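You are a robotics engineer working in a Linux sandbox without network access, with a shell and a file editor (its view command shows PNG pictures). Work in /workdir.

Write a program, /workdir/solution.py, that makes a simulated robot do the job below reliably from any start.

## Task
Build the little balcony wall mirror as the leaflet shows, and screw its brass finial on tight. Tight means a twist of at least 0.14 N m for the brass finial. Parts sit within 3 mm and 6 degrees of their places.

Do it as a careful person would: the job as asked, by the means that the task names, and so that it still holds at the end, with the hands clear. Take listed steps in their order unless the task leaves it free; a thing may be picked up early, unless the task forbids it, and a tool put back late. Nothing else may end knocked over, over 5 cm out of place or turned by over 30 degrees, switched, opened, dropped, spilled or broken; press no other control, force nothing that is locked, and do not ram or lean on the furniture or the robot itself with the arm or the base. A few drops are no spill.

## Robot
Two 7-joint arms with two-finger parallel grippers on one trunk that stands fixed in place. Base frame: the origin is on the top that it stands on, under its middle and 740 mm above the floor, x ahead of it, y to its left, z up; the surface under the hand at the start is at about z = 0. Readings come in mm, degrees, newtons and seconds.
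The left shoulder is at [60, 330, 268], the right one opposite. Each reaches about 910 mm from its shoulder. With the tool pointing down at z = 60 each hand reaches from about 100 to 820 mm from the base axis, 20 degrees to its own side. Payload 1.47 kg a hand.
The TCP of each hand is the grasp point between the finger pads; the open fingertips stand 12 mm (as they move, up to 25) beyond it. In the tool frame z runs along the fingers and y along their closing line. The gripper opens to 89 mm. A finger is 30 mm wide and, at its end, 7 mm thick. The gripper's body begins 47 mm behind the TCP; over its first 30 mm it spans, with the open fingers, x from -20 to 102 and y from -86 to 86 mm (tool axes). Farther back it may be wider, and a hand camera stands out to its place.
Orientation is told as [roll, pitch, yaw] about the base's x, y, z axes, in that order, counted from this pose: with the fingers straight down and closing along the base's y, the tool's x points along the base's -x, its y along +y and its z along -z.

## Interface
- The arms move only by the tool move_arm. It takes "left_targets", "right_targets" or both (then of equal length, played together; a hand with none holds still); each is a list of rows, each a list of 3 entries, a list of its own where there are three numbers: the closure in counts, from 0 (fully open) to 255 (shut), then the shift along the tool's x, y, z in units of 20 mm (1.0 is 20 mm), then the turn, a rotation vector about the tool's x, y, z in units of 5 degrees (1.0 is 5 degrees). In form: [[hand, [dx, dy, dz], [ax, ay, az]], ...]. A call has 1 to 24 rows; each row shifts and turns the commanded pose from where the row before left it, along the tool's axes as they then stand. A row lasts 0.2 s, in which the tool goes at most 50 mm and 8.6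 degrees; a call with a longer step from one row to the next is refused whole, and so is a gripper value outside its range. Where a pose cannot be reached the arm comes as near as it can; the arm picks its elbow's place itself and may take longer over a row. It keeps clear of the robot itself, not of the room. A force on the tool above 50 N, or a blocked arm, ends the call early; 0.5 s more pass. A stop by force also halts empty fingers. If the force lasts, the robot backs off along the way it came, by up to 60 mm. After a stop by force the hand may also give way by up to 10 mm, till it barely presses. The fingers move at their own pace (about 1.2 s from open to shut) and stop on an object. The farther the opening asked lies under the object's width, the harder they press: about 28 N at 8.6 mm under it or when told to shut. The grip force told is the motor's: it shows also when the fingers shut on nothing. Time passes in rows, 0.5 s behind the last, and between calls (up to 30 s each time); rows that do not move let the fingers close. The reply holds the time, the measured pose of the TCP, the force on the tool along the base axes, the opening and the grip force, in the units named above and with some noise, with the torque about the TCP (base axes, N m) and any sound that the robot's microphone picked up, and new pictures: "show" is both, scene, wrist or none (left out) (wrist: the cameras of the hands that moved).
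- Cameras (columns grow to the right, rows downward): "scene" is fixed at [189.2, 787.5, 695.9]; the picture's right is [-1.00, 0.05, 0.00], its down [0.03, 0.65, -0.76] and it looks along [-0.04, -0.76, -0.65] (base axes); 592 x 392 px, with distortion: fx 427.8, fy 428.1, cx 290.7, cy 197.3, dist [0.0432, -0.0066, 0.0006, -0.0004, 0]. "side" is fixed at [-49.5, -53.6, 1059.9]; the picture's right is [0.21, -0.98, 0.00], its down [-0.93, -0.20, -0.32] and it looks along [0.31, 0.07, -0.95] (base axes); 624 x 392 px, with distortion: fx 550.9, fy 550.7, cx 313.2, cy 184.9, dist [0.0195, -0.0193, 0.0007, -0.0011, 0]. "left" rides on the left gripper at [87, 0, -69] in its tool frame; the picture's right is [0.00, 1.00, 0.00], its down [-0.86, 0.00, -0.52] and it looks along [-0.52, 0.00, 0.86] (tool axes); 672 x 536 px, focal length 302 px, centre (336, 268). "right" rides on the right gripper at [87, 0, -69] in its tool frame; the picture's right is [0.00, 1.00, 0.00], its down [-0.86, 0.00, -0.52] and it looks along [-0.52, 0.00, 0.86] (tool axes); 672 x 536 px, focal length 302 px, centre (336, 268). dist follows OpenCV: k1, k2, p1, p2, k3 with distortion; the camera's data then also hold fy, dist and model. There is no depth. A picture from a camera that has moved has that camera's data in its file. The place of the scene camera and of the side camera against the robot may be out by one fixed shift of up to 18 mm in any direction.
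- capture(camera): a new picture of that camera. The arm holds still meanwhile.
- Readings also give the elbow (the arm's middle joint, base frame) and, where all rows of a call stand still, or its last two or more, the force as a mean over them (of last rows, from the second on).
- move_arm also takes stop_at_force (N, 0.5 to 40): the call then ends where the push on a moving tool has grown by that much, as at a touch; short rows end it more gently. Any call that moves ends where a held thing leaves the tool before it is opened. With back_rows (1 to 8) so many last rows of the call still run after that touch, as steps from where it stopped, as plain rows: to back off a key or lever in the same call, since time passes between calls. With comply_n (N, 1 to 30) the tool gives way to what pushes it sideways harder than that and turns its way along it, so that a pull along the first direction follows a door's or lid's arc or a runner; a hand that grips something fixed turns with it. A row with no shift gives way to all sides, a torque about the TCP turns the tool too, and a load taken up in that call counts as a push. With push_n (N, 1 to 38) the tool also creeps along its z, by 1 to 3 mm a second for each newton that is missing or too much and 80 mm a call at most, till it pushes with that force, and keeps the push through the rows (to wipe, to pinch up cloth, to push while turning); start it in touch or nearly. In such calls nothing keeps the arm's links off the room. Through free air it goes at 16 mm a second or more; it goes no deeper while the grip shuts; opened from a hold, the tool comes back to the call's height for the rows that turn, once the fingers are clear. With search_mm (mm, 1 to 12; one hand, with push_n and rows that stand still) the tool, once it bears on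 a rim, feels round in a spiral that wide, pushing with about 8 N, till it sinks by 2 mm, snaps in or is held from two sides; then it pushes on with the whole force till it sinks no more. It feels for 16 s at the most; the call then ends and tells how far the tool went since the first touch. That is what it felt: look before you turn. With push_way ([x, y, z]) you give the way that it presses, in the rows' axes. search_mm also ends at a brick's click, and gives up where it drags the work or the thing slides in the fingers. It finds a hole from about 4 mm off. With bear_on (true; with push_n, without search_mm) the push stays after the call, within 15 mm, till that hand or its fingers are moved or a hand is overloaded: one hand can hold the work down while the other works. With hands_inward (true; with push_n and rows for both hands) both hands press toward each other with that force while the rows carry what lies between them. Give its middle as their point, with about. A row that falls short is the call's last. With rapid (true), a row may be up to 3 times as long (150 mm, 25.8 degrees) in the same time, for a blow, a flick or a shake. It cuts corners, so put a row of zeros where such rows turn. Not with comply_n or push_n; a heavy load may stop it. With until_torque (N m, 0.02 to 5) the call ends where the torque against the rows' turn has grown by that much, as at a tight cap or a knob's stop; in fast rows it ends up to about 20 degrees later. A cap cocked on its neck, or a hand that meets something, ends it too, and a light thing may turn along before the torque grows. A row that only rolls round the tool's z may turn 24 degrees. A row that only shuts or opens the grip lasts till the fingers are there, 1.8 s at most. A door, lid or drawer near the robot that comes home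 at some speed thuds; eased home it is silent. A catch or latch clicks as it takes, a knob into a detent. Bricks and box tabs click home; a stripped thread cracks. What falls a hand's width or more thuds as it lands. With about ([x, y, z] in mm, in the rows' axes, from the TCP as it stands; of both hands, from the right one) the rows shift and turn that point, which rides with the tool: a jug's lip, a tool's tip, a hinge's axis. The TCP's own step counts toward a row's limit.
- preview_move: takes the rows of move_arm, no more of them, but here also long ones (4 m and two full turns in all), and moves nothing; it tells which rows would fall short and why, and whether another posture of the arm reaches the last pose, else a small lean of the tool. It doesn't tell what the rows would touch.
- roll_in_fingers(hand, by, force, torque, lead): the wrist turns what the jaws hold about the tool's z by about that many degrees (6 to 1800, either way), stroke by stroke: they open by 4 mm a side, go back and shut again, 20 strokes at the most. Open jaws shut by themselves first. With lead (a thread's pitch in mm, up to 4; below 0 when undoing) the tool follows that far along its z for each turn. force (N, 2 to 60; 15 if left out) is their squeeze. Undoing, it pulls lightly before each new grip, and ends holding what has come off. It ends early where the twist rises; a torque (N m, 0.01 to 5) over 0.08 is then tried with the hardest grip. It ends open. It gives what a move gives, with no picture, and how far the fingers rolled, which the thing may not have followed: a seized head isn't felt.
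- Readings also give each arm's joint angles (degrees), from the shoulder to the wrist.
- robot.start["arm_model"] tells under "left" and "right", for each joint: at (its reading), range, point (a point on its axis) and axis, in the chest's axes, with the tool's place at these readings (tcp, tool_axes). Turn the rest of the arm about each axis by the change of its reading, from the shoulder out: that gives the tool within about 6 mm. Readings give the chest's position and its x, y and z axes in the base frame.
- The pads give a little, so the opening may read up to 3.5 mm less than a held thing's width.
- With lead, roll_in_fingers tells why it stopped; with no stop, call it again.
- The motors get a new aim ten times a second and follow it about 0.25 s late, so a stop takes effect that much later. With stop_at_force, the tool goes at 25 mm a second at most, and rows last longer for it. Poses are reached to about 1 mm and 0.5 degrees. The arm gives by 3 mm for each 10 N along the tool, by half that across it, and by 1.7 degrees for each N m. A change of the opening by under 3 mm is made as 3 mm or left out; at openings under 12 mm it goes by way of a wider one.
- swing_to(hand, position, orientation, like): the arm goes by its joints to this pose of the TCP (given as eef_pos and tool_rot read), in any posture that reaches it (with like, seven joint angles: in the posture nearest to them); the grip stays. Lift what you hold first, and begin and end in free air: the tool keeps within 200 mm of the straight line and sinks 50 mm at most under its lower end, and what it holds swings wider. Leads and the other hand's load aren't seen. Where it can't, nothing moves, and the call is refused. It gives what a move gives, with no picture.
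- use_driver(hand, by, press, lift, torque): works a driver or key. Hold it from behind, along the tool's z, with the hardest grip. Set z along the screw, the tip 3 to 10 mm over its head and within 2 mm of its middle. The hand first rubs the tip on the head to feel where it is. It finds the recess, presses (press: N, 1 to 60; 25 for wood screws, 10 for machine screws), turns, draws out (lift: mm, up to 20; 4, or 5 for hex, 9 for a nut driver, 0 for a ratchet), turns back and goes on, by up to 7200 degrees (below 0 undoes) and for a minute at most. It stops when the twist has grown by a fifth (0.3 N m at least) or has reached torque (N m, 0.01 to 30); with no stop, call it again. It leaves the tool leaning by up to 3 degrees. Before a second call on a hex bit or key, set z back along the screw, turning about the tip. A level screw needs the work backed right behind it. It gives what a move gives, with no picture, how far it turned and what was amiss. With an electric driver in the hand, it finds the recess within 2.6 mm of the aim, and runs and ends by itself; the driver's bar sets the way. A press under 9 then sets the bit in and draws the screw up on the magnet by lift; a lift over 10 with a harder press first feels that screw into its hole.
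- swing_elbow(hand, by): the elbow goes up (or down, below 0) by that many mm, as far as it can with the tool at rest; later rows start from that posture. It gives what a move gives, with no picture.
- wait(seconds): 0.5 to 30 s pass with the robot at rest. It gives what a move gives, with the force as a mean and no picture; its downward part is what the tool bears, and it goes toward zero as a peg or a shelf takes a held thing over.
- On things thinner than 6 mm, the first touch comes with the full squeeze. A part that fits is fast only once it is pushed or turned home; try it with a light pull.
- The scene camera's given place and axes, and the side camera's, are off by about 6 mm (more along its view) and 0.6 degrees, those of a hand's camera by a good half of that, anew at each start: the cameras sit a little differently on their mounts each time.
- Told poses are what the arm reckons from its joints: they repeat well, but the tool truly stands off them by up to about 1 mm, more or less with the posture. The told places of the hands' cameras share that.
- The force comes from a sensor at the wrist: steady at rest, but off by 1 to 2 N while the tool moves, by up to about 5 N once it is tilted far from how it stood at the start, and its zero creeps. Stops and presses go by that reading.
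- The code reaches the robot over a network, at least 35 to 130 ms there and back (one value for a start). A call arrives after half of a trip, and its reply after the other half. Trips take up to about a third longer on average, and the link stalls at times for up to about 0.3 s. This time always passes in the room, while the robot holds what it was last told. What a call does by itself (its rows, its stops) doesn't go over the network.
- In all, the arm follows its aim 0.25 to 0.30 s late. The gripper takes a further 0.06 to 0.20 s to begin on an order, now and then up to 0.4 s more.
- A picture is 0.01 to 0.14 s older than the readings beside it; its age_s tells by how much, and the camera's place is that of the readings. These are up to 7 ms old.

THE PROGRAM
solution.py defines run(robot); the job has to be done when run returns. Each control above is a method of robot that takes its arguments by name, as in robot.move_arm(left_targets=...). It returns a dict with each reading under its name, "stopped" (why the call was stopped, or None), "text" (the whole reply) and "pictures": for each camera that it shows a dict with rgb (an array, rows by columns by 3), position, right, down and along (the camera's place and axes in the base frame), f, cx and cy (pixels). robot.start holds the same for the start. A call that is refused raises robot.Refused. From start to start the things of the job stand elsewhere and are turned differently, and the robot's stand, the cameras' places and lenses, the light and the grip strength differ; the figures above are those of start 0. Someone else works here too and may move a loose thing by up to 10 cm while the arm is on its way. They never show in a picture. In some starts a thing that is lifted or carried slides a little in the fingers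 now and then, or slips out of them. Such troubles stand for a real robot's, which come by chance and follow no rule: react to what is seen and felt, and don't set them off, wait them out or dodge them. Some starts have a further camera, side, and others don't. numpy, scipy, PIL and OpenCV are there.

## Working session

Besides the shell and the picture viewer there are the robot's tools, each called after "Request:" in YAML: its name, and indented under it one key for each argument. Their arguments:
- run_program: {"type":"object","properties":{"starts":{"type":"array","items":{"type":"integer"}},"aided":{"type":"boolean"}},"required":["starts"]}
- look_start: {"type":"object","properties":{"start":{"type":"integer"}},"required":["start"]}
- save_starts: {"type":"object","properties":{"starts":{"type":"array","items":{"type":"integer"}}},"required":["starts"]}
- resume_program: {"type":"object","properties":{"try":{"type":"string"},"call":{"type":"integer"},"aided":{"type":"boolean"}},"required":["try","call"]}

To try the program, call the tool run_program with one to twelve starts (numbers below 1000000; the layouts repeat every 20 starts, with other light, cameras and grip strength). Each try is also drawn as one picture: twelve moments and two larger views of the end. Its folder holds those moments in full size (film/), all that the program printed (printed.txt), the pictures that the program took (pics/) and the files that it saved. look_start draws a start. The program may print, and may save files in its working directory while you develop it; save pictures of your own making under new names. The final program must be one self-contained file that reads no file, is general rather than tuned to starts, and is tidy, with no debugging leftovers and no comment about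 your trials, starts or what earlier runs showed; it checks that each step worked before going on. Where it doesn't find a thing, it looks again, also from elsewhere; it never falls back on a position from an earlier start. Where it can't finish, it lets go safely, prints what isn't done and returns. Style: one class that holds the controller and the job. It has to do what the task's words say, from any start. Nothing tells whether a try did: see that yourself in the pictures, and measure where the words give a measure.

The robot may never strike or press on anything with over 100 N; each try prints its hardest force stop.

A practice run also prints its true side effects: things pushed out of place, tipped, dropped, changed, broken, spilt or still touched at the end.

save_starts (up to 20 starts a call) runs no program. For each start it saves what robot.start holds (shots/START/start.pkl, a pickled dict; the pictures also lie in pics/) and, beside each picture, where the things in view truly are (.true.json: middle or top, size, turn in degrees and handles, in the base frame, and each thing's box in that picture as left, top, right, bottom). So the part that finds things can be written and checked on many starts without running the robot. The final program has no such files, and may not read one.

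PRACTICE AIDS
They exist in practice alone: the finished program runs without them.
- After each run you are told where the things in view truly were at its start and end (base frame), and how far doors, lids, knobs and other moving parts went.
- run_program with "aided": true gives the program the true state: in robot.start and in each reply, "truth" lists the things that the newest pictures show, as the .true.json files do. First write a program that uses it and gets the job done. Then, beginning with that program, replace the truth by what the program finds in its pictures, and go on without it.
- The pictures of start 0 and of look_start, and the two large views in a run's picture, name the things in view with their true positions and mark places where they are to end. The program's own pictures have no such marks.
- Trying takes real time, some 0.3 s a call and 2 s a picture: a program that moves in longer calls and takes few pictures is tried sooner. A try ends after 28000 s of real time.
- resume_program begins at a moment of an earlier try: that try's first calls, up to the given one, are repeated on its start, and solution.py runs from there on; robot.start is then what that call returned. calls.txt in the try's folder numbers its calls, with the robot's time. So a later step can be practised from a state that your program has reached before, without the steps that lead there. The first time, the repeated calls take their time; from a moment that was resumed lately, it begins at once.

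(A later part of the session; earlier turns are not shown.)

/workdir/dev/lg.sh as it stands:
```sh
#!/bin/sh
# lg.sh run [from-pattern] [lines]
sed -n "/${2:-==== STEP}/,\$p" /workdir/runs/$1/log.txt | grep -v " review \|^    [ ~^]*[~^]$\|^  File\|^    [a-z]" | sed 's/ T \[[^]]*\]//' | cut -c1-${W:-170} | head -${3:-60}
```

Request:
run_program:
  starts: [1,3,8,12,16,2,7,13,14,15,17,18]
  aided: true

```text
start 1: the program ran to its end; ended at 1088 s after 800 calls; force stops 0; side effects: none; picture: runs/032_start1/film.png
truly, at the start (base frame, mm): mirror wall sill middle [255.0, 125.0, 88.0], turned 40.0 degrees; short railing middle [311.0, 471.0, 24.0], turned -90.0 degrees; short railing middle [312.0, 375.0, 24.0], turned -90.0 degrees; long railing middle [371.0, 423.0, 24.0], turned -90.0 degrees; turned pillar middle [258.0, 463.0, 66.0], turned -90.0 degrees; turned pillar middle [258.0, 383.0, 66.0], turned -90.0 degrees; red canopy middle [349.0, -150.0, 16.0], turned -90.0 degrees; white dome middle [242.0, -87.0, 19.0], turned 47.0 degrees; brass finial middle [122.0, -172.0, 10.0], turned 62.0 degrees; balcony mirror leaflet middle [536.0, -101.0, 133.0], turned -87.0 degrees; railing tray middle [316.0, 423.0, 8.0], turned -90.0 degrees; canopy tray middle [310.0, -150.0, 7.0], turned -90.0 degrees
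truly, at the end (base frame, mm): mirror wall sill middle [257.0, 127.0, 88.0], turned 34.0 degrees; short railing middle [205.0, 85.0, 30.0], turned 124.0 degrees; short railing middle [315.0, 160.0, 30.0], turned 124.0 degrees; long railing middle [274.0, 103.0, 30.0], turned -146.0 degrees; turned pillar middle [300.0, 147.0, 68.0], turned 30.0 degrees; turned pillar middle [223.0, 95.0, 68.0], turned -6.0 degrees; red canopy middle [255.0, 130.0, 129.0], turned 33.0 degrees; white dome middle [251.0, 136.0, 154.0], turned 133.0 degrees; brass finial middle [251.0, 136.0, 183.0], turned 12.0 degrees
Setback: the canopy does not go into its seat.
The mirror is built and its finial is tight.

start 3: the program ran to its end; ended at 774 s after 606 calls; force stops 0; side effects: none; picture: runs/032_start3/film.png
truly, at the start (base frame, mm): mirror wall sill middle [288.0, -112.0, 88.0], turned -9.0 degrees; short railing middle [297.0, 276.0, 24.0], turned -100.0 degrees; short railing middle [281.0, 181.0, 24.0], turned -100.0 degrees; long railing middle [348.0, 218.0, 24.0], turned -100.0 degrees; turned pillar middle [244.0, 277.0, 66.0], turned -100.0 degrees; turned pillar middle [230.0, 198.0, 66.0], turned -100.0 degrees; red canopy middle [349.0, -350.0, 16.0], turned -90.0 degrees; white dome middle [175.0, -386.0, 14.0], turned -127.0 degrees; brass finial middle [256.0, -361.0, 15.0], turned 31.0 degrees; railing tray middle [294.0, 227.0, 8.0], turned -100.0 degrees; canopy tray middle [310.0, -350.0, 7.0], turned -90.0 degrees
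truly, at the end (base frame, mm): mirror wall sill middle [288.0, -115.0, 88.0], turned -9.0 degrees; short railing middle [352.0, -130.0, 30.0], turned 80.0 degrees; short railing middle [222.0, -109.0, 30.0], turned 80.0 degrees; long railing middle [283.0, -143.0, 30.0], turned 171.0 degrees; turned pillar middle [241.0, -114.0, 68.0], turned 115.0 degrees; turned pillar middle [180.0, 41.0, 8.0], turned -120.0 degrees; red canopy middle [349.0, -350.0, 16.0], turned -90.0 degrees; white dome middle [175.0, -386.0, 14.0], turned -127.0 degrees; brass finial middle [256.0, -361.0, 15.0], turned 31.0 degrees
Setback: the pillar has slid in the fingers instead of going in.
Setback: the pillar meets no seat.
Setback: the sill is not where it seems to be.
Setback: the sill is not where it seems to be.
Setback: the sill is not where it seems to be.
Setback: the sill is not where it seems to be.
Setback: the sill is not where it seems to be.
Setback: the sill is not where it seems to be.
Not done: pillar, canopy, dome, finial

start 8: the program ran to its end; ended at 1125 s after 706 calls; force stops 0; side effects: none; picture: runs/032_start8/film.png
truly, at the start (base frame, mm): mirror wall sill middle [209.0, 34.0, 88.0], turned -103.0 degrees; short railing middle [216.0, 325.0, 24.0], turned -90.0 degrees; short railing middle [216.0, 229.0, 24.0], turned -90.0 degrees; long railing middle [276.0, 277.0, 24.0], turned -90.0 degrees; turned pillar middle [163.0, 317.0, 66.0], turned -90.0 degrees; turned pillar middle [163.0, 237.0, 66.0], turned -90.0 degrees; red canopy middle [299.0, -250.0, 16.0], turned -90.0 degrees; white dome middle [204.0, -205.0, 19.0], turned -90.0 degrees; brass finial middle [67.0, -214.0, 10.0], turned -168.0 degrees;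 balcony mirror leaflet middle [534.0, -229.0, 133.0], turned -80.0 degrees; canopy tray middle [260.0, -250.0, 7.0], turned -90.0 degrees; railing tray middle [221.0, 277.0, 8.0], turned -90.0 degrees
truly, at the end (base frame, mm): mirror wall sill middle [207.0, 36.0, 88.0], turned -115.0 degrees; short railing middle [173.0, -21.0, 30.0], turned -25.0 degrees; short railing middle [231.0, 98.0, 30.0], turned -25.0 degrees; long railing middle [180.0, 48.0, 30.0], turned -116.0 degrees; turned pillar middle [180.0, -2.0, 68.0], turned 110.0 degrees; turned pillar middle [220.0, 81.0, 68.0], turned 117.0 degrees; red canopy middle [210.0, 35.0, 129.0], turned -116.0 degrees; white dome middle [216.0, 31.0, 154.0], turned 20.0 degrees; brass finial middle [216.0, 31.0, 183.0], turned 173.0 degrees
Setback: the left hand cannot come down to the short railing.
Setback: the left hand cannot come down to the short railing.
Setback: the right hand cannot come down to the dome.
The mirror is built and its finial is tight.

start 12: the program ran to its end; ended at 690 s after 472 calls; force stops 1, the hardest at 50 N; side effects: none; picture: runs/032_start12/film.png
truly, at the start (base frame, mm): mirror wall sill middle [249.0, 175.0, 88.0], turned 37.0 degrees; short railing middle [261.0, 455.0, 24.0], turned -98.0 degrees; short railing middle [247.0, 361.0, 24.0], turned -98.0 degrees; long railing middle [313.0, 399.0, 24.0], turned -98.0 degrees; turned pillar middle [207.0, 455.0, 66.0], turned -98.0 degrees; turned pillar middle [195.0, 376.0, 66.0], turned -98.0 degrees; red canopy middle [283.0, -98.0, 16.0], turned 87.0 degrees; white dome middle [42.0, -166.0, 14.0], turned 2.0 degrees; brass finial middle [203.0, -95.0, 15.0], turned -132.0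 degrees; balcony mirror leaflet middle [517.0, -166.0, 133.0], turned -100.0 degrees; canopy tray middle [266.0, -117.0, 7.0], turned -92.0 degrees
truly, at the end (base frame, mm): mirror wall sill middle [252.0, 175.0, 88.0], turned 36.0 degrees; short railing middle [202.0, 132.0, 30.0], turned 126.0 degrees; short railing middle [308.0, 210.0, 30.0], turned 126.0 degrees; long railing middle [269.0, 151.0, 30.0], turned -144.0 degrees; turned pillar middle [219.0, 142.0, 68.0], turned 145.0 degrees; turned pillar middle [294.0, 196.0, 68.0], turned -66.0 degrees; red canopy middle [250.0, 178.0, 129.0], turned 36.0 degrees; white dome middle [246.0, 184.0, 154.0], turned 180.0 degrees; brass finial middle [246.0, 184.0, 189.0], turned 124.0 degrees; railing tray middle [258.0, 407.0, 8.0], turned -98.0 degrees; canopy tray middle [266.0, -117.0, 7.0], turned -92.0 degrees
Setback: the right hand cannot come down to the dome.
Setback: the right hand was stopped on its way: stopped (right hand): the force on the tool passed its limit at 50 N (the readings are from after the stop); the commanded pose is now the measured one.
Setback: the right hand falls short.
Setback: the right hand falls short.
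Setback: the right hand falls short.
Setback: the right hand falls short.
Setback: the right hand falls short.
Setback: the right hand falls short.
Setback: the right hand falls short.
Setback: the right hand falls short.
Setback: the right hand falls short.
Setback: the right hand falls short.
Not done: finial

start 16: the program ran to its end; ended at 1296 s after 990 calls; force stops 0; side effects: jh pillar1 is still touched; picture: runs/032_start16/film.png
truly, at the start (base frame, mm): mirror wall sill middle [242.0, -163.0, 88.0], turned -52.0 degrees; short railing middle [286.0, 144.0, 24.0], turned -97.0 degrees; short railing middle [275.0, 48.0, 24.0], turned -97.0 degrees; long railing middle [340.0, 89.0, 24.0], turned -97.0 degrees; turned pillar middle [232.0, 142.0, 66.0], turned -97.0 degrees; turned pillar middle [223.0, 63.0, 66.0], turned -97.0 degrees; red canopy middle [344.0, -412.0, 16.0], turned -89.0 degrees; white dome middle [89.0, -458.0, 14.0], turned 5.0 degrees; brass finial middle [225.0, -402.0, 15.0], turned -74.0 degrees; balcony mirror leaflet middle [576.0, -456.0, 133.0], turned -99.0 degrees; canopy tray middle [305.0, -413.0, 7.0], turned -89.0 degrees; railing tray middle [285.0, 95.0, 8.0], turned -97.0 degrees
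truly, at the end (base frame, mm): mirror wall sill middle [239.0, -163.0, 88.0], turned -52.0 degrees; short railing middle [277.0, -217.0, 30.0], turned 38.0 degrees; short railing middle [194.0, -114.0, 30.0], turned 38.0 degrees; long railing middle [217.0, -181.0, 30.0], turned 129.0 degrees; turned pillar middle [354.0, -560.0, 463.0], turned 90.0 degrees; turned pillar middle [205.0, -131.0, 68.0], turned -94.0 degrees; red canopy middle [344.0, -412.0, 16.0], turned -89.0 degrees; white dome middle [89.0, -458.0, 14.0], turned 5.0 degrees; brass finial middle [225.0, -402.0, 15.0], turned -74.0 degrees; balcony mirror leaflet middle [576.0, -456.0, 133.0], turned -99.0 degrees
Setback: the pillar meets no seat.
Setback: the pillar meets no seat.
Setback: the pillar is not where it seems to be.
Setback: the pillar is not where it seems to be.
Setback: the sill is not where it seems to be.
Setback: the sill is not where it seems to be.
Setback: there is no room to put the pillar down.
Setback: the sill is not where it seems to be.
Setback: there is no room to put the pillar down.
Setback: there is no room to put the pillar down.
Setback: there is no room to put the pillar down.
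Not done: pillar, canopy, dome, finial

start 2: the program ran to its end; ended at 752 s after 580 calls; force stops 0; side effects: none; picture: runs/032_start2/film.png
truly, at the start (base frame, mm): mirror wall sill middle [255.0, 89.0, 88.0], turned 79.0 degrees; short railing middle [250.0, 412.0, 24.0], turned -101.0 degrees; short railing middle [232.0, 318.0, 24.0], turned -101.0 degrees; long railing middle [300.0, 353.0, 24.0], turned -101.0 degrees; turned pillar middle [197.0, 414.0, 66.0], turned -101.0 degrees; turned pillar middle [182.0, 335.0, 66.0], turned -101.0 degrees; red canopy middle [304.0, -222.0, 16.0], turned -91.0 degrees; white dome middle [39.0, -208.0, 14.0], turned 51.0 degrees; brass finial middle [122.0, -160.0, 10.0], turned -119.0 degrees; balcony mirror leaflet middle [493.0, -254.0, 133.0], turned -94.0 degrees
truly, at the end (base frame, mm): mirror wall sill middle [257.0, 83.0, 88.0], turned 43.0 degrees; short railing middle [212.0, 34.0, 30.0], turned 133.0 degrees; short railing middle [309.0, 124.0, 30.0], turned 133.0 degrees; long railing middle [277.0, 61.0, 30.0], turned 43.0 degrees; turned pillar middle [228.0, 46.0, 68.0], turned 157.0 degrees; turned pillar middle [295.0, 109.0, 68.0], turned -153.0 degrees; red canopy middle [253.0, 86.0, 129.0], turned 43.0 degrees; white dome middle [249.0, 91.0, 154.0], turned -123.0 degrees; brass finial middle [249.0, 91.0, 183.0], turned -24.0 degrees
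Setback: the left hand falls short.
The mirror is built and its finial is tight.

start 7: the program ran to its end; ended at 2866 s after 2100 calls; force stops 0; side effects: none; picture: runs/032_start7/film.png
truly, at the start (base frame, mm): mirror wall sill middle [333.0, 62.0, 88.0], turned 73.0 degrees; short railing middle [304.0, 351.0, 24.0], turned -103.0 degrees; short railing middle [282.0, 257.0, 24.0], turned -103.0 degrees; long railing middle [352.0, 290.0, 24.0], turned -103.0 degrees; turned pillar middle [251.0, 355.0, 66.0], turned -103.0 degrees; turned pillar middle [232.0, 277.0, 66.0], turned -103.0 degrees; red canopy middle [353.0, -187.0, 16.0], turned -90.0 degrees; white dome middle [39.0, -141.0, 14.0], turned -75.0 degrees; brass finial middle [59.0, -231.0, 10.0], turned -71.0 degrees; balcony mirror leaflet middle [549.0, -224.0, 133.0], turned -93.0 degrees; canopy tray middle [314.0, -187.0, 7.0], turned -90.0 degrees; railing tray middle [298.0, 303.0, 8.0], turned -103.0 degrees
truly, at the end (base frame, mm): mirror wall sill middle [316.0, 60.0, 88.0], turned 72.0 degrees; short railing middle [342.0, 121.0, 30.0], turned 162.0 degrees; short railing middle [301.0, -4.0, 30.0], turned 162.0 degrees; long railing middle [344.0, 52.0, 30.0], turned 72.0 degrees; turned pillar middle [337.0, 101.0, 68.0], turned -116.0 degrees; turned pillar middle [308.0, 14.0, 68.0], turned 172.0 degrees; red canopy middle [313.0, 61.0, 129.0], turned 71.0 degrees; white dome middle [363.0, 514.0, 14.0], turned -20.0 degrees; brass finial middle [59.0, -231.0, 10.0], turned -71.0 degrees
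Setback: the pillar has slid in the fingers instead of going in.
Setback: the dome has slid in the fingers instead of going in.
Setback: the dome does not go into its seat.
Setback: the dome is not where it seems to be.
Setback: the dome is not where it seems to be.
Setback: the dome is not where it seems to be.
Setback: the dome does not go into its seat.
Setback: the left hand was stopped on its way: stopped in row 1 (left hand): the force on the tool changed by as much as was asked; the commanded pose now lies on the row's line, as far along as the tool got.
Setback: the dome is not where it seems to be.
Not done: dome, finial

start 13: the program ran to its end; ended at 1260 s after 1020 calls; force stops 0; side effects: none; picture: runs/032_start13/film.png
truly, at the start (base frame, mm): mirror wall sill middle [313.0, 100.0, 88.0], turned 93.0 degrees; short railing middle [259.0, 397.0, 24.0], turned -69.0 degrees; short railing middle [293.0, 308.0, 24.0], turned -69.0 degrees; long railing middle [332.0, 374.0, 24.0], turned -69.0 degrees; turned pillar middle [212.0, 371.0, 66.0], turned -69.0 degrees; turned pillar middle [240.0, 296.0, 66.0], turned -69.0 degrees; red canopy middle [329.0, -201.0, 16.0], turned -88.0 degrees; white dome middle [233.0, -158.0, 19.0], turned -88.0 degrees; brass finial middle [130.0, -155.0, 10.0], turned -165.0 degrees; balcony mirror leaflet middle [540.0, -247.0, 133.0], turned -90.0 degrees; canopy tray middle [290.0, -202.0, 7.0], turned -88.0 degrees; railing tray middle [280.0, 354.0, 8.0], turned -69.0 degrees
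truly, at the end (base frame, mm): mirror wall sill middle [320.0, 92.0, 88.0], turned 66.0 degrees; short railing middle [351.0, 151.0, 30.0], turned 156.0 degrees; short railing middle [297.0, 30.0, 30.0], turned 156.0 degrees; long railing middle [346.0, 80.0, 30.0], turned -114.0 degrees; turned pillar middle [306.0, 47.0, 68.0], turned -110.0 degrees; turned pillar middle [345.0, 130.0, 68.0], turned -93.0 degrees; red canopy middle [316.0, 93.0, 129.0], turned 63.0 degrees; white dome middle [310.0, 97.0, 154.0], turned 67.0 degrees; brass finial middle [310.0, 97.0, 183.0], turned 127.0 degrees
Setback: the dome has slid in the fingers instead of going in.
Setback: the dome does not go into its seat.
Setback: the left hand falls short.
The mirror is built and its finial is tight.

start 14: the program ran to its end; ended at 653 s after 455 calls; force stops 0; side effects: none; picture: runs/032_start14/film.png
truly, at the start (base frame, mm): mirror wall sill middle [264.0, 148.0, 88.0], turned 177.0 degrees; short railing middle [293.0, 470.0, 24.0], turned -76.0 degrees; short railing middle [315.0, 377.0, 24.0], turned -76.0 degrees; long railing middle [362.0, 437.0, 24.0], turned -76.0 degrees; turned pillar middle [243.0, 449.0, 66.0], turned -76.0 degrees; turned pillar middle [262.0, 372.0, 66.0], turned -76.0 degrees; red canopy middle [349.0, -150.0, 16.0], turned -90.0 degrees; white dome middle [183.0, -199.0, 14.0], turned 40.0 degrees; brass finial middle [118.0, -157.0, 10.0], turned -84.0 degrees; canopy tray middle [310.0, -150.0, 7.0], turned -90.0 degrees; balcony mirror leaflet middle [573.0, -202.0, 133.0], turned -78.0 degrees
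truly, at the end (base frame, mm): mirror wall sill middle [266.0, 150.0, 88.0], turned 176.0 degrees; short railing middle [332.0, 151.0, 30.0], turned -94.0 degrees; short railing middle [200.0, 159.0, 30.0], turned -94.0 degrees; long railing middle [268.0, 179.0, 30.0], turned 177.0 degrees; turned pillar middle [312.0, 154.0, 68.0], turned 104.0 degrees; turned pillar middle [220.0, 160.0, 68.0], turned -155.0 degrees; red canopy middle [265.0, 146.0, 129.0], turned 177.0 degrees; white dome middle [265.0, 139.0, 154.0], turned 56.0 degrees; brass finial middle [402.0, -502.0, 10.0], turned -26.0 degrees
Setback: the pillar has slid in the fingers instead of going in.
Setback: the right hand cannot come down to the finial.
Setback: the right hand falls short.
Setback: the right hand finds no free way.
Setback: the right hand was stopped on its way: stopped (right hand): the arm was blocked; the commanded pose is now the measured one.
Setback: the right hand was stopped on its way: stopped (right hand): the arm was blocked; the commanded pose is now the measured one.
Setback: the right hand was stopped on its way: stopped (right hand): the arm was blocked; the commanded pose is now the measured one.
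Setback: the right hand was stopped on its way: stopped (right hand): the arm was blocked; the commanded pose is now the measured one.
Setback: the right hand was stopped on its way: stopped (right hand): the arm was blocked; the commanded pose is now the measured one.
Not done: finial

start 15: the program ran to its end; ended at 857 s after 596 calls; force stops 0; side effects: none; picture: runs/032_start15/film.png
truly, at the start (base frame, mm): mirror wall sill middle [351.0, 3.0, 88.0], turned 81.0 degrees; short railing middle [262.0, 346.0, 24.0], turned -80.0 degrees; short railing middle [279.0, 251.0, 24.0], turned -80.0 degrees; long railing middle [330.0, 309.0, 24.0], turned -80.0 degrees; turned pillar middle [212.0, 329.0, 66.0], turned -80.0 degrees; turned pillar middle [226.0, 250.0, 66.0], turned -80.0 degrees; red canopy middle [345.0, -282.0, 16.0], turned -89.0 degrees; white dome middle [240.0, -220.0, 19.0], turned 110.0 degrees; brass finial middle [136.0, -210.0, 10.0], turned 33.0 degrees; balcony mirror leaflet middle [539.0, -270.0, 133.0], turned -86.0 degrees; canopy tray middle [306.0, -283.0, 7.0], turned -89.0 degrees; railing tray middle [276.0, 300.0, 8.0], turned -80.0 degrees
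truly, at the end (base frame, mm): mirror wall sill middle [355.0, 4.0, 88.0], turned 79.0 degrees; short railing middle [348.0, -61.0, 30.0], turned 170.0 degrees; short railing middle [372.0, 69.0, 30.0], turned 170.0 degrees; long railing middle [384.0, -1.0, 30.0], turned 80.0 degrees; turned pillar middle [354.0, -42.0, 68.0], turned -142.0 degrees; turned pillar middle [370.0, 48.0, 68.0], turned -74.0 degrees; red canopy middle [351.0, 5.0, 129.0], turned 80.0 degrees; white dome middle [345.0, 7.0, 154.0], turned 95.0 degrees; brass finial middle [344.0, 6.0, 183.0], turned 51.0 degrees
The mirror is built and its finial is tight.

start 17: the program ran to its end; ended at 1014 s after 768 calls; force stops 0; side effects: none; picture: runs/032_start17/film.png
truly, at the start (base frame, mm): mirror wall sill middle [264.0, -62.0, 88.0], turned 73.0 degrees; short railing middle [305.0, 238.0, 24.0], turned -114.0 degrees; short railing middle [267.0, 150.0, 24.0], turned -114.0 degrees; long railing middle [341.0, 170.0, 24.0], turned -114.0 degrees; turned pillar middle [253.0, 252.0, 66.0], turned -114.0 degrees; turned pillar middle [221.0, 179.0, 66.0], turned -114.0 degrees; red canopy middle [329.0, -329.0, 16.0], turned -80.0 degrees; white dome middle [216.0, -291.0, 19.0], turned 154.0 degrees; brass finial middle [213.0, -360.0, 15.0], turned 154.0 degrees; balcony mirror leaflet middle [558.0, -313.0, 133.0], turned -91.0 degrees; canopy tray middle [291.0, -336.0, 7.0], turned -80.0 degrees; railing tray middle [290.0, 192.0, 8.0], turned -114.0 degrees
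truly, at the end (base frame, mm): mirror wall sill middle [268.0, -60.0, 88.0], turned 72.0 degrees; short railing middle [252.0, -125.0, 30.0], turned 163.0 degrees; short railing middle [293.0, 1.0, 30.0], turned 162.0 degrees; long railing middle [295.0, -69.0, 30.0], turned 72.0 degrees; turned pillar middle [289.0, -19.0, 68.0], turned 96.0 degrees; turned pillar middle [260.0, -106.0, 68.0], turned 56.0 degrees; red canopy middle [264.0, -59.0, 129.0], turned 72.0 degrees; white dome middle [257.0, -57.0, 154.0], turned 118.0 degrees; brass finial middle [257.0, -57.0, 183.0], turned 159.0 degrees
The mirror is built and its finial is tight.

start 18: the program ran to its end; ended at 773 s after 572 calls; force stops 0; side effects: none; picture: runs/032_start18/film.png
truly, at the start (base frame, mm): mirror wall sill middle [321.0, -28.0, 88.0], turned 107.0 degrees; short railing middle [317.0, 323.0, 24.0], turned -115.0 degrees; short railing middle [276.0, 236.0, 24.0], turned -115.0 degrees; long railing middle [351.0, 254.0, 24.0], turned -115.0 degrees; turned pillar middle [266.0, 338.0, 66.0], turned -115.0 degrees; turned pillar middle [231.0, 266.0, 66.0], turned -115.0 degrees; red canopy middle [344.0, -322.0, 16.0], turned -87.0 degrees; white dome middle [247.0, -342.0, 19.0], turned -99.0 degrees; brass finial middle [143.0, -246.0, 10.0], turned -43.0 degrees; balcony mirror leaflet middle [593.0, -268.0, 133.0], turned -91.0 degrees; canopy tray middle [305.0, -324.0, 7.0], turned -87.0 degrees; railing tray middle [301.0, 277.0, 8.0], turned -115.0 degrees
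truly, at the end (base frame, mm): mirror wall sill middle [323.0, -27.0, 88.0], turned 107.0 degrees; short railing middle [308.0, 37.0, 30.0], turned -163.0 degrees; short railing middle [347.0, -89.0, 30.0], turned -163.0 degrees; long railing middle [351.0, -19.0, 30.0], turned -73.0 degrees; turned pillar middle [343.0, -69.0, 68.0], turned 39.0 degrees; turned pillar middle [316.0, 19.0, 68.0], turned -102.0 degrees; red canopy middle [319.0, -28.0, 129.0], turned 107.0 degrees; white dome middle [313.0, -30.0, 154.0], turned -90.0 degrees; brass finial middle [416.0, -684.0, 10.0], turned -134.0 degrees
Setback: the right hand meets something where it would put the finial down.
Setback: the finial lies in the fingers in no known way.
Setback: there is no way to take the finial.
Setback: there is no way to take the finial.
Setback: there is no way to take the finial.
Setback: there is no way to take the finial.
Setback: there is no way to take the finial.
Setback: there is no way to take the finial.
Not done: finial
```

```bash
cd /workdir; W=230 dev/lg.sh 032_start3 "STEP 3" 90
```

```text
==== STEP 3 pillar t226
plan left seat pillar [243.8 276.1   7.4] y-14.0 t0.0 1.4s 4 previews cost 2.3 tool [243.8 276.1 120.4] hd -164 lean 0 local [  0.   0. 113.]
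#180 hold pillar m0.78 s1.00 m0.78 s1.00  [-0.1, 0.5, 0.0, -0.1, 0.1, -0.0] gap 16.7
#186 hold pillar m0.73 s1.00 m0.73 s1.00  [-0.0, 0.1, -0.0, 0.0, 0.1, -0.0] gap 16.7
#186 sill True 0.88 [-0.03, -0.0, 0.34, -0.14, -0.01, -0.06] z-0.17
#189 hold pillar m0.65 s1.00 m0.65 s1.00  [0.0, 0.0, -0.0, -0.0, -0.0, 0.0] gap 16.7
#189 sill True 0.80 [0.3, -0.26, -0.15, -0.19, -0.01, 0.05] z-0.32
PRESS pillar short 4.8 at [241.9, -114.3, 122.5] F [0.1, -0.3, 0.9] #192
#193 hold pillar m0.63 s0.93 m0.62 s0.91  [-0.0, 0.2, 0.0, 0.2, -0.4, 0.0] gap 16.7
#197 SEAT pillar True m0.69 s0.92 [0.1, -0.0, 0.7, 0.1, 0.0, -0.0, -0.0]
STASH 4 call 197
==== STEP 4 pillar t262
plan left seat pillar [230.3 198.5   6.8] y-6.0 t0.1 1.1s 4 previews cost 2.5 tool [230.5 198.4 119.8] hd -36 lean 0 local [  0.   0. 113.]
#216 hold pillar m0.77 s1.00 m0.77 s1.00  [-0.4, -0.4, -0.2, -0.1, -0.0, 0.0] gap 16.7
#222 hold pillar m0.65 s1.00 m0.67 s1.00  [-0.1, -0.3, -0.0, -0.1, 0.1, 0.0] gap 16.7
#222 sill True 0.88 [-0.24, -1.53, 0.02, -0.26, -0.26, 0.08] z-0.49
#225 hold pillar m0.65 s1.00 m0.63 s1.00  [0.0, -0.1, -0.0, -0.1, -0.0, 0.0] gap 16.7
#225 sill True 0.81 [-0.13, 0.19, 0.41, 0.02, -0.01, -0.09] z-0.09
PRESS pillar short 4.7 at [332.3, -129.9, 122.2] F [0.2, -0.2, 1.0] #228
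#229 hold pillar m0.47 s0.93 m0.46 s0.93 wide0.73 [11.2, 0.4, 4.1, 0.2, -41.2, 0.1] gap 16.7
SETBACK #229 RuntimeError: the pillar has slid in the fingers instead of going in | add add insert
==== STEP 4 pillar t301
#236 hold pillar m0.47 s1.00 m0.66 s1.00  [-0.1, 0.3, -0.1, -0.3, -0.1, -0.2] gap 16.7
#236 sill True 0.68 [-0.02, -0.36, -0.91, 0.1, 0.13, -0.08] z-1.00
#239 hold pillar m0.72 s1.00 m0.71 s1.00  [-0.1, -0.0, -0.0, -0.3, 0.0, -0.2] gap 16.7
#239 sill True 0.77 [0.04, 0.27, 0.29, 0.1, -0.03, 0.02] z-0.71
PRESS pillar short -0.4 at [336.7, -119.5, 112.0] F [0.4, -0.4, -0.2] #242
SETBACK #242 RuntimeError: the pillar meets no seat | add add insert
==== STEP 4 pillar t320
#244 hold pillar m0.70 s1.00 m0.69 s1.00  [-0.0, -0.1, -0.1, -0.2, -0.0, -0.2] gap 16.7
PRESS pillar short -0.7 at [309.6, 43.7, 103.5] F [0.0, -0.4, 0.1] #251
plan left seat pillar [255.1  20.6   8.3] y33.0 t89.9 0.5s 0 previews None
plan right seat pillar [255.1  20.6   8.3] y33.0 t89.9 0.5s 5 previews cost 19.3 tool [342.4  77.2  26.4] hd -147 lean 0 local [ 18.   0. 104.]
#285 hold pillar m0.71 s1.00 m0.72 s1.00  [-0.0, 0.1, 0.1, 0.0, 0.0, -0.3] gap 16.7
#292 hold pillar m0.65 s1.00 m0.65 s1.00  [-0.1, 0.1, -0.1, -0.0, 0.1, 0.1] gap 16.7
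#292 sill False 0.80 [0.0, 0.0, 0.0, 0.0, -0.0, -0.0] z0.32
#292 sill False 0.00 [0.0, 0.0, 0.0, 0.0, -0.0, -0.0] z0.32
#295 sill True 0.82 [-0.26, 0.77, -0.96, -0.01, 0.05, 0.02] z-0.63
#300 hold pillar m0.65 s1.00 m0.66 s1.00  [-0.0, -0.1, -0.0, -0.0, 0.0, 0.0] gap 16.7
#300 sill False 0.82 [0.0, 0.0, 0.0, -0.0, -0.0, -0.0] z-0.63
#300 sill False 0.00 [0.0, 0.0, 0.0, -0.0, -0.0, -0.0] z-0.63
#303 sill True 0.81 [0.59, -0.35, 0.29, -0.04, -0.1, 0.03] z-0.34
#308 hold pillar m0.66 s1.00 m0.66 s1.00  [0.0, 0.1, 0.0, -0.0, 0.0, 0.1] gap 16.4
#308 sill False 0.81 [0.0, 0.0, 0.0, -0.0, -0.0, 0.0] z-0.34
#308 sill False 0.00 [0.0, 0.0, 0.0, -0.0, -0.0, 0.0] z-0.34
#311 sill True 0.81 [-0.04, -0.03, -0.28, 0.06, 0.03, -0.01] z-0.62
#316 hold pillar m0.69 s1.00 m0.70 s1.00  [-0.0, -0.1, 0.0, 0.0, 0.0, -0.0] gap 16.4
#316 sill False 0.81 [0.0, 0.0, 0.0, 0.0, 0.0, 0.0] z-0.62
#316 sill False 0.00 [0.0, 0.0, 0.0, 0.0, 0.0, 0.0] z-0.62
#319 sill True 0.82 [-0.49, -0.48, -0.32, -0.04, 0.11, -0.04] z-0.94
#324 hold pillar m0.68 s1.00 m0.69 s1.00  [0.0, -0.0, -0.0, -0.0, 0.0, 0.0] gap 16.4
#324 sill False 0.82 [0.0, 0.0, 0.0, 0.0, -0.0, -0.0] z-0.94
#324 sill False 0.00 [0.0, 0.0, 0.0, 0.0, -0.0, -0.0] z-0.94
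SETBACK #324 RuntimeError: the sill is not where it seems to be | add add insert line_up
==== STEP 4 pillar t426
#327 sill True 0.81 [-0.15, 0.45, 0.27, 0.01, -0.07, 0.06] z-0.67
#332 hold pillar m0.67 s1.00 m0.66 s1.00  [-0.0, 0.0, -0.0, -0.0, 0.0, 0.0] gap 16.4
#332 sill False 0.81 [0.0, -0.0, 0.0, 0.0, 0.0, 0.0] z-0.67
#332 sill False 0.00 [0.0, -0.0, 0.0, 0.0, 0.0, 0.0] z-0.67
#335 sill True 0.82 [0.68, 0.12, -0.01, -0.02, -0.08, -0.07] z-0.68
#340 hold pillar m0.65 s1.00 m0.65 s1.00  [-0.0, 0.1, -0.0, -0.0, 0.0, 0.1] gap 16.4
#340 sill False 0.82 [0.0, 0.0, -0.0, 0.0, 0.0, -0.0] z-0.68
#340 sill False 0.00 [0.0, 0.0, -0.0, 0.0, 0.0, -0.0] z-0.68
#343 sill True 0.81 [0.22, -0.26, 0.31, 0.04, 0.01, 0.04] z-0.37
#348 hold pillar m0.67 s1.00 m0.66 s1.00  [0.0, -0.1, 0.0, -0.0, 0.0, -0.0] gap 16.4
#348 sill False 0.81 [0.0, 0.0, 0.0, -0.0, 0.0, -0.0] z-0.37
#348 sill False 0.00 [0.0, 0.0, 0.0, -0.0, 0.0, -0.0] z-0.37
#351 sill True 0.81 [-0.66, 0.43, -0.07, -0.02, 0.05, 0.03] z-0.43
#356 hold pillar m0.67 s1.00 m0.69 s1.00  [-0.0, -0.0, 0.0, -0.0, 0.0, 0.0] gap 16.4
#356 sill False 0.81 [0.0, 0.0, -0.0, 0.0, -0.0, -0.0] z-0.43
#356 sill False 0.00 [0.0, 0.0, -0.0, 0.0, -0.0, -0.0] z-0.43
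#359 sill True 0.82 [0.31, -0.68, -0.19, -0.02, -0.09, 0.06] z-0.62
#364 hold pillar m0.66 s1.00 m0.69 s1.00  [-0.0, -0.0, 0.0, -0.0, 0.0, -0.0] gap 16.4
#364 sill False 0.82 [0.0, 0.0, 0.0, -0.0, -0.0, 0.0] z-0.62
#364 sill False 0.00 [0.0, 0.0, 0.0, -0.0, -0.0, 0.0] z-0.62
SETBACK #364 RuntimeError: the sill is not where it seems to be | add add insert line_up
==== STEP 4 pillar t468
#366 hold pillar m0.73 s1.00 m0.73 s1.00  [0.0, -0.2, 0.0, 0.0, -0.2, -0.1] gap 16.4
PRESS pillar short 5.7 at [219.2, 18.2, 27.7] F [-0.8, -0.5, -0.2] #374
plan left seat pillar [128.8  69.7   8.6] y-30.0 t89.9 0.9s 2 previews None
plan right seat pillar [128.8  69.7   8.6] y-30.0 t89.9 0.4s 4 previews cost 18.1 tool [218.8  17.7  26.8] hd -210 lean 0 local [ 18.   0. 104.]
#398 hold pillar m0.78 s1.00 m0.79 s1.00  [-0.3, -0.0, -0.1, 0.0, 0.1, 0.3] gap 16.4
#405 hold pillar m0.67 s1.00 m0.68 s1.00  [-0.0, -0.1, -0.1, -0.0, 0.1, -0.2] gap 16.4
#405 sill False 0.94 [-0.0, 0.0, 0.0, 0.0, 0.0, -0.0] z0.01
#405 sill False 0.00 [-0.0, 0.0, 0.0, 0.0, 0.0, -0.0] z0.01
#408 sill True 0.80 [0.1, 1.79, -0.26, 0.13, 0.04, 0.07] z-0.24
#413 hold pillar m0.70 s1.00 m0.71 s1.00  [-0.0, -0.0, 0.0, 0.0, 0.0, 0.0] gap 16.4
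#413 sill False 0.80 [0.0, -0.0, 0.0, -0.0, -0.0, -0.0] z-0.24
#413 sill False 0.00 [0.0, -0.0, 0.0, -0.0, -0.0, -0.0] z-0.24
#416 sill True 0.81 [-0.12, -0.01, -0.54, -0.01, -0.03, 0.05] z-0.79
```

```bash
cd /workdir; W=200 dev/lg.sh 032_start16 "STEP 3" 70; cat dev/sv.py; cat dev/tr.py
```

```text
==== STEP 3 pillar t292
plan left seat pillar [231.9 142.7   6. ] y5.0 t0.1 0.4s 4 previews cost 1.5 tool [231.9 142.5 119. ] hd -70 lean 0 local [  0.   0. 113.]
plan left seat pillar [222.3  63.3   7. ] y6.0 t0.2 0.3s 4 previews cost 0.7 tool [222.   63.3 120. ] hd 6 lean -0 local [  0.   0. 113.]
#232 hold pillar m0.67 s1.00 m0.68 s1.00  [-0.0, -0.3, 0.0, -0.1, 0.0, -0.0] gap 16.4
#238 hold pillar m0.57 s1.00 m0.57 s1.00 wide0.58 [-0.1, 0.6, -0.1, 0.2, 0.3, -0.0] gap 16.4
#238 sill True 0.88 [0.99, -0.29, -0.32, -0.29, -0.01, -0.22] z-0.79
#241 hold pillar m0.56 s1.00 m0.55 s1.00 wide0.55 [-0.0, -0.2, -0.0, -0.1, -0.0, -0.0] gap 16.4
#241 sill True 0.81 [-0.12, -0.27, -0.15, -0.19, 0.08, 0.05] z-0.93
PRESS pillar short 13.2 at [205.8, -131.2, 129.6] F [-0.2, -0.3, 0.5] #244
PRESS pillar short 4.9 at [204.9, -131.2, 121.3] F [0.0, 0.0, 0.8] #247
#248 hold pillar m0.49 s0.93 m0.49 s0.93 wide0.55 [-0.1, 0.0, 0.0, -0.5, -0.1, -0.0] gap 16.4
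#252 SEAT pillar True m0.67 s0.93 [0.5, 0.2, 0.9, 0.3, -0.7, -0.0, 0.2]
STASH 4 call 252
==== STEP 4 pillar t338
plan left seat pillar [232.8 142.3   6.4] y5.0 t0.1 0.3s 4 previews cost 2.7 tool [233.  142.5 119.4] hd -70 lean -0 local [  0.   0. 113.]
plan left seat pillar [231.1 141.9   6. ] y9.0 t0.1 0.4s 4 previews cost 2.7 tool [231.1 142.1 119. ] hd -66 lean -0 local [  0.   0. 113.]
#287 hold pillar m0.71 s1.00 m0.72 s1.00  [-0.1, -0.2, 0.0, 0.3, -0.1, -0.0] gap 16.4
#293 hold pillar m0.60 s1.00 m0.59 s1.00  [-0.1, 0.4, -0.1, 0.2, 0.3, 0.0] gap 16.4
#293 sill True 0.81 [1.54, -0.07, -0.78, -0.21, -0.09, 0.37] z-0.84
#296 hold pillar m0.43 s1.00 m0.47 s1.00 wide0.68 [13.0, -0.3, 14.7, -0.3, -49.6, -0.1] gap 16.4
#296 sill True 0.76 [0.19, -0.06, 0.36, -0.09, -0.12, -0.03] z-0.48
#302 hold pillar m0.49 s1.00 m0.57 s1.00 wide0.63 [0.1, -0.1, -0.0, -0.4, -0.4, -0.5] gap 16.4
#302 sill True 0.76 [0.07, 0.34, 0.17, 0.39, 0.09, -0.3] z-0.30
#305 hold pillar m0.64 s1.00 m0.55 s1.00  [-0.1, 1.2, -0.1, 0.3, -0.5, 0.4] gap 16.4
#305 sill True 0.77 [0.27, -0.23, 0.22, -0.07, -0.01, 0.1] z-0.09
PRESS pillar short 0.3 at [278.3, -192.3, 116.3] F [-0.3, 1.0, -0.2] #308
SETBACK #308 RuntimeError: the pillar meets no seat | add add insert
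==== STEP 4 pillar t424
#313 hold pillar m0.48 s1.00 m0.57 s1.00 wide0.63 [-0.2, -0.5, -0.0, -0.1, 0.7, -0.2] gap 16.4
#313 sill True 0.77 [-0.25, 0.21, -0.6, 0.07, -0.03, 0.04] z-0.69
#316 hold pillar m0.48 s1.00 m0.62 s1.00  [-0.2, 0.5, -2.9, 0.2, 1.0, 0.3] gap 16.4
#316 sill True 0.79 [0.03, -0.19, 0.62, -0.09, 0.06, -0.02] z-0.07
PRESS pillar short 0.4 at [276.6, -193.9, 114.8] F [-0.2, 1.4, -0.1] #319
SETBACK #319 RuntimeError: the pillar meets no seat | add add insert
==== STEP 4 pillar t438
#321 hold pillar m0.56 s1.00 m0.51 s1.00 wide0.66 [0.2, 1.1, 9.5, 0.2, -1.5, 0.3] gap 16.4
PRESS pillar short 0.4 at [442.0, 344.4, 112.0] F [-0.6, 1.1, -0.1] #328
plan left seat pillar [441.4 297.1   8.4] y89.8 t90.0 0.6s 0 previews None
plan right seat pillar [441.4 297.1   8.4] y89.8 t90.0 0.3s 1 previews None
plan left land pillar [441.4 297.1   8.4] y89.8 t90.0 0.1s 4 previews cost 31.9 tool [441.7 401.1  26.4] hd -90 lean 0 local [ 18.   0. 104.]
plan right land pillar [441.4 297.1   8.4] y89.8 t90.0 0.1s 0 previews None
#353 hold pillar m0.75 s1.00 m0.75 s1.00  [-0.2, 0.2, 0.0, 0.0, 0.1, 0.0] gap 16.8
#354 hold pillar m0.74 s1.00 m0.74 s1.00  [0.0, 0.0, 0.0, 0.0, 0.0, 0.0] gap 16.8
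PRESS pillar short 4.4 at [440.5, 275.3, 26.3] F [-0.5, -0.2, 0.6] #359
plan left seat pillar [440.9 378.6   8.4] y-89.9 t90.0 0.6s 0 previews None
plan right seat pillar [440.9 378.6   8.4] y-89.9 t90.0 0.3s 1 previews None
plan left land pillar [440.9 378.6   8.4] y-89.9 t90.0 0.2s 4 previews cost 32.1 tool [441.1 274.6  26.4] hd -270 lean -0 local [ 18.   0. 104.]
plan right land pillar [440.9 378.6   8.4] y-89.9 t90.0 0.1s 0 previews None
#381 hold pillar m0.79 s1.00 m0.80 s1.00  [-0.7, -0.6, -0.2, -0.0, 0.2, -0.2] gap 16.8
#382 hold pillar m0.79 s1.00 m0.79 s1.00  [0.0, 0.0, 0.0, 0.0, 0.0, 0.0] gap 16.8
PRESS pillar short 4.1 at [440.9, 274.9, 25.7] F [-0.5, -0.1, 0.8] #387
plan left seat pillar [441.2 378.9   8.3] y-90.1 t90.0 0.6s 0 previews None
plan right seat pillar [441.2 378.9   8.3] y-90.1 t90.0 0.3s 1 previews None
plan left land pillar [441.2 378.9   8.3] y-90.1 t90.0 0.1s 4 previews cost 32.5 tool [441.  274.9  26.3] hd 90 lean -0 local [ 18.   0. 104.]
plan right land pillar [441.2 378.9   8.3] y-90.1 t90.0 0.1s 0 previews None
#409 hold pillar m0.83 s1.00 m0.85 s1.00  [-0.0, -0.1, 0.2, 0.0, 0.0, -0.2] gap 16.4
#410 hold pillar m0.83 s1.00 m0.83 s1.00  [0.1, -0.0, 0.0, -0.0, -0.0, -0.0] gap 16.4
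PRESS pillar short 4.6 at [440.1, 274.2, 26.2] F [-0.2, -0.1, 0.5] #415
plan left seat pillar [440.5 378.6   8.4] y-90.0 t90.0 0.6s 0 previews None
plan right seat pillar [440.5 378.6   8.4] y-90.0 t90.0 0.3s 1 previews None
plan left land pillar [440.5 378.6   8.4] y-90.0 t90.0 0.2s 4 previews cost 31.7 tool [440.5 274.6  26.5] hd -270 lean 0 local [ 18.   0. 104.]
plan right land pillar [440.5 378.6   8.4] y-90.0 t90.0 0.1s 0 previews None
plan left seat pillar [440.8 260.8   8.7] y90.2 t90.1 0.6s 0 previews None
plan right seat pillar [440.8 260.8   8.7] y90.2 t90.1 0.4s 2 previews None
plan left land pillar [440.8 260.8   8.7] y90.2 t90.1 0.1s 4 previews cost 31.3 tool [440.4 364.8  26.6] hd -90 lean -0 local [ 18.   0. 104.]
plan right land pillar [440.8 260.8   8.7] y90.2 t90.1 0.1s 0 previews None
#449 hold pillar m0.74 s1.00 m0.74 s1.00  [-0.6, 0.2, -0.2, 0.0, -0.0, 0.3] gap 16.8
#450 hold pillar m0.72 s1.00 m0.73 s1.00  [-0.0, -0.0, -0.0, -0.0, 0.0, 0.0] gap 16.8
PRESS pillar short 4.1 at [439.9, 274.3, 26.3] F [-0.2, -0.3, 0.8] #455
plan left seat pillar [439.8 260.    8.5] y89.7 t90.0 0.6s 0 previews None
# show views: run n1,n2,.. kinds [full]
exec(open('/workdir/dev/lib2.py').read())
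ims=[]
args=sys.argv[1:]; full='full' in args; args=[a for a in args if a!='full']
size=(740,600)
if args[0][0]=='x': size=tuple(map(int,args[0][1:].split(','))); args=args[1:]
for run,ns,kinds in zip(args[::3],args[1::3],args[2::3]):
    ns=[int(x) for x in ns.split(',')]; V=runviews(run,ns)
    for n in ns:
        v=V[n]; b=builder(v,'after')
        th=[t for t in b.things if t.kind in kinds.split(',') or (t.carrier in SIDES and 'held' in kinds)]
        ims.append(show(b,v,th,size,'%s #%d'%(v.run,n),full=full))
sheet(ims,min(len(ims),1500//size[0]))
# tr.py run [names]: changes of the truth from picture to picture
import sys,pickle,numpy as np
V=pickle.load(open('/workdir/runs/%s/views.pkl'%sys.argv[1],'rb')); names=sys.argv[2].split(',') if len(sys.argv)>2 else ['sill']
tol=float(sys.argv[3]) if len(sys.argv)>3 else 2
last={}; out=[]
for n,v in V.items():
    for x in v['truth'] or []:
        if any(k in x['name'] for k in names):
            k=x['name']; c=np.r_[x['centre'],x['yaw']]
            if k not in last or np.abs(c-last[k][1]).max()>tol:
                out.append('#%d(%s) %s %s'%(n,last[k][0] if k in last else '',k.split()[-1][:3],c.round().astype(int).tolist())); last[k]=[n,c]
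            last[k][0]=n
print('; '.join(out))
```

```bash
cd /workdir; cat dev/lib2.py; python3 dev/sv.py x500,520 032_start3 225,229,236 held,sill 032_start16 293,296,302 held,sill
```

```text
import glob,pickle,sys,time
exec(compile(''.join(open(f).read() for f in sorted(glob.glob('/workdir/src/*.py'))),'all_src','exec'))
exec('def overlay'+open('/workdir/dev/lib.py').read().split('def overlay')[1].split('def loadview')[0])
np.set_printoptions(precision=2,suppress=True,linewidth=170)
def runviews(run,only=None):
    run=glob.glob('/workdir/runs/'+run)[0]
    V=pickle.load(open(run+'/views.pkl','rb')); out={}
    F=sorted((f for f in glob.glob(run+'/pics/*.png') if not f.split('/')[-1].startswith('000')),key=lambda f:int(f.split('/')[-1].split('_')[0]))
    if len(F)!=len(V): print('count mismatch',len(F),len(V))
    for (n,d),f in zip(V.items(),F[-len(V):] if len(F)>len(V) else F):
        if only is not None and n not in only: continue
        im=cv2.imread(f)
        if im is None: continue
        rgb=im[...,::-1]
        out[n]=Record(**d,rgb=rgb,n=n,image=cv2.GaussianBlur(np.float32(rgb*d['gains']),(0,0),0.6),run=run.split('/')[-1])
    return out
def builder(v,state='before'):
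    st=pickle.load(open('/workdir/shots/0/start.pkl','rb'))
    b=MirrorBuilder(Record(start=st)); b.readings.update(getattr(v,'readings',{}))
    if not hasattr(v,'readings'):
        o=OTHER[v.hand]; b.readings[o+'_eef_pos']=[300,SIDES[o]*480,440]; b.readings[o+'_joint angles']=joints_for(b.arms[o],tool_pose((300,SIDES[o]*480,440),180))
    if state:
        L=getattr(v,state,v.before)
        sill=[p for k,p,c,t in L if k=='sill']
        for k,p,c,t in L:
            b.things.append(Record(kind=k,pose=inverse(v.tool)@p if c in SIDES else inverse(sill[0])@p if c else p,carrier=c,trust=t,lead=0.0))
    return b
def show(b,v,things,size=(480,400),label='',**k):
    return overlay(v,[(b.shape_of(t.kind),b.place_of(t),b.blockers(v,[t])) for t in things],size,label,**k)
```

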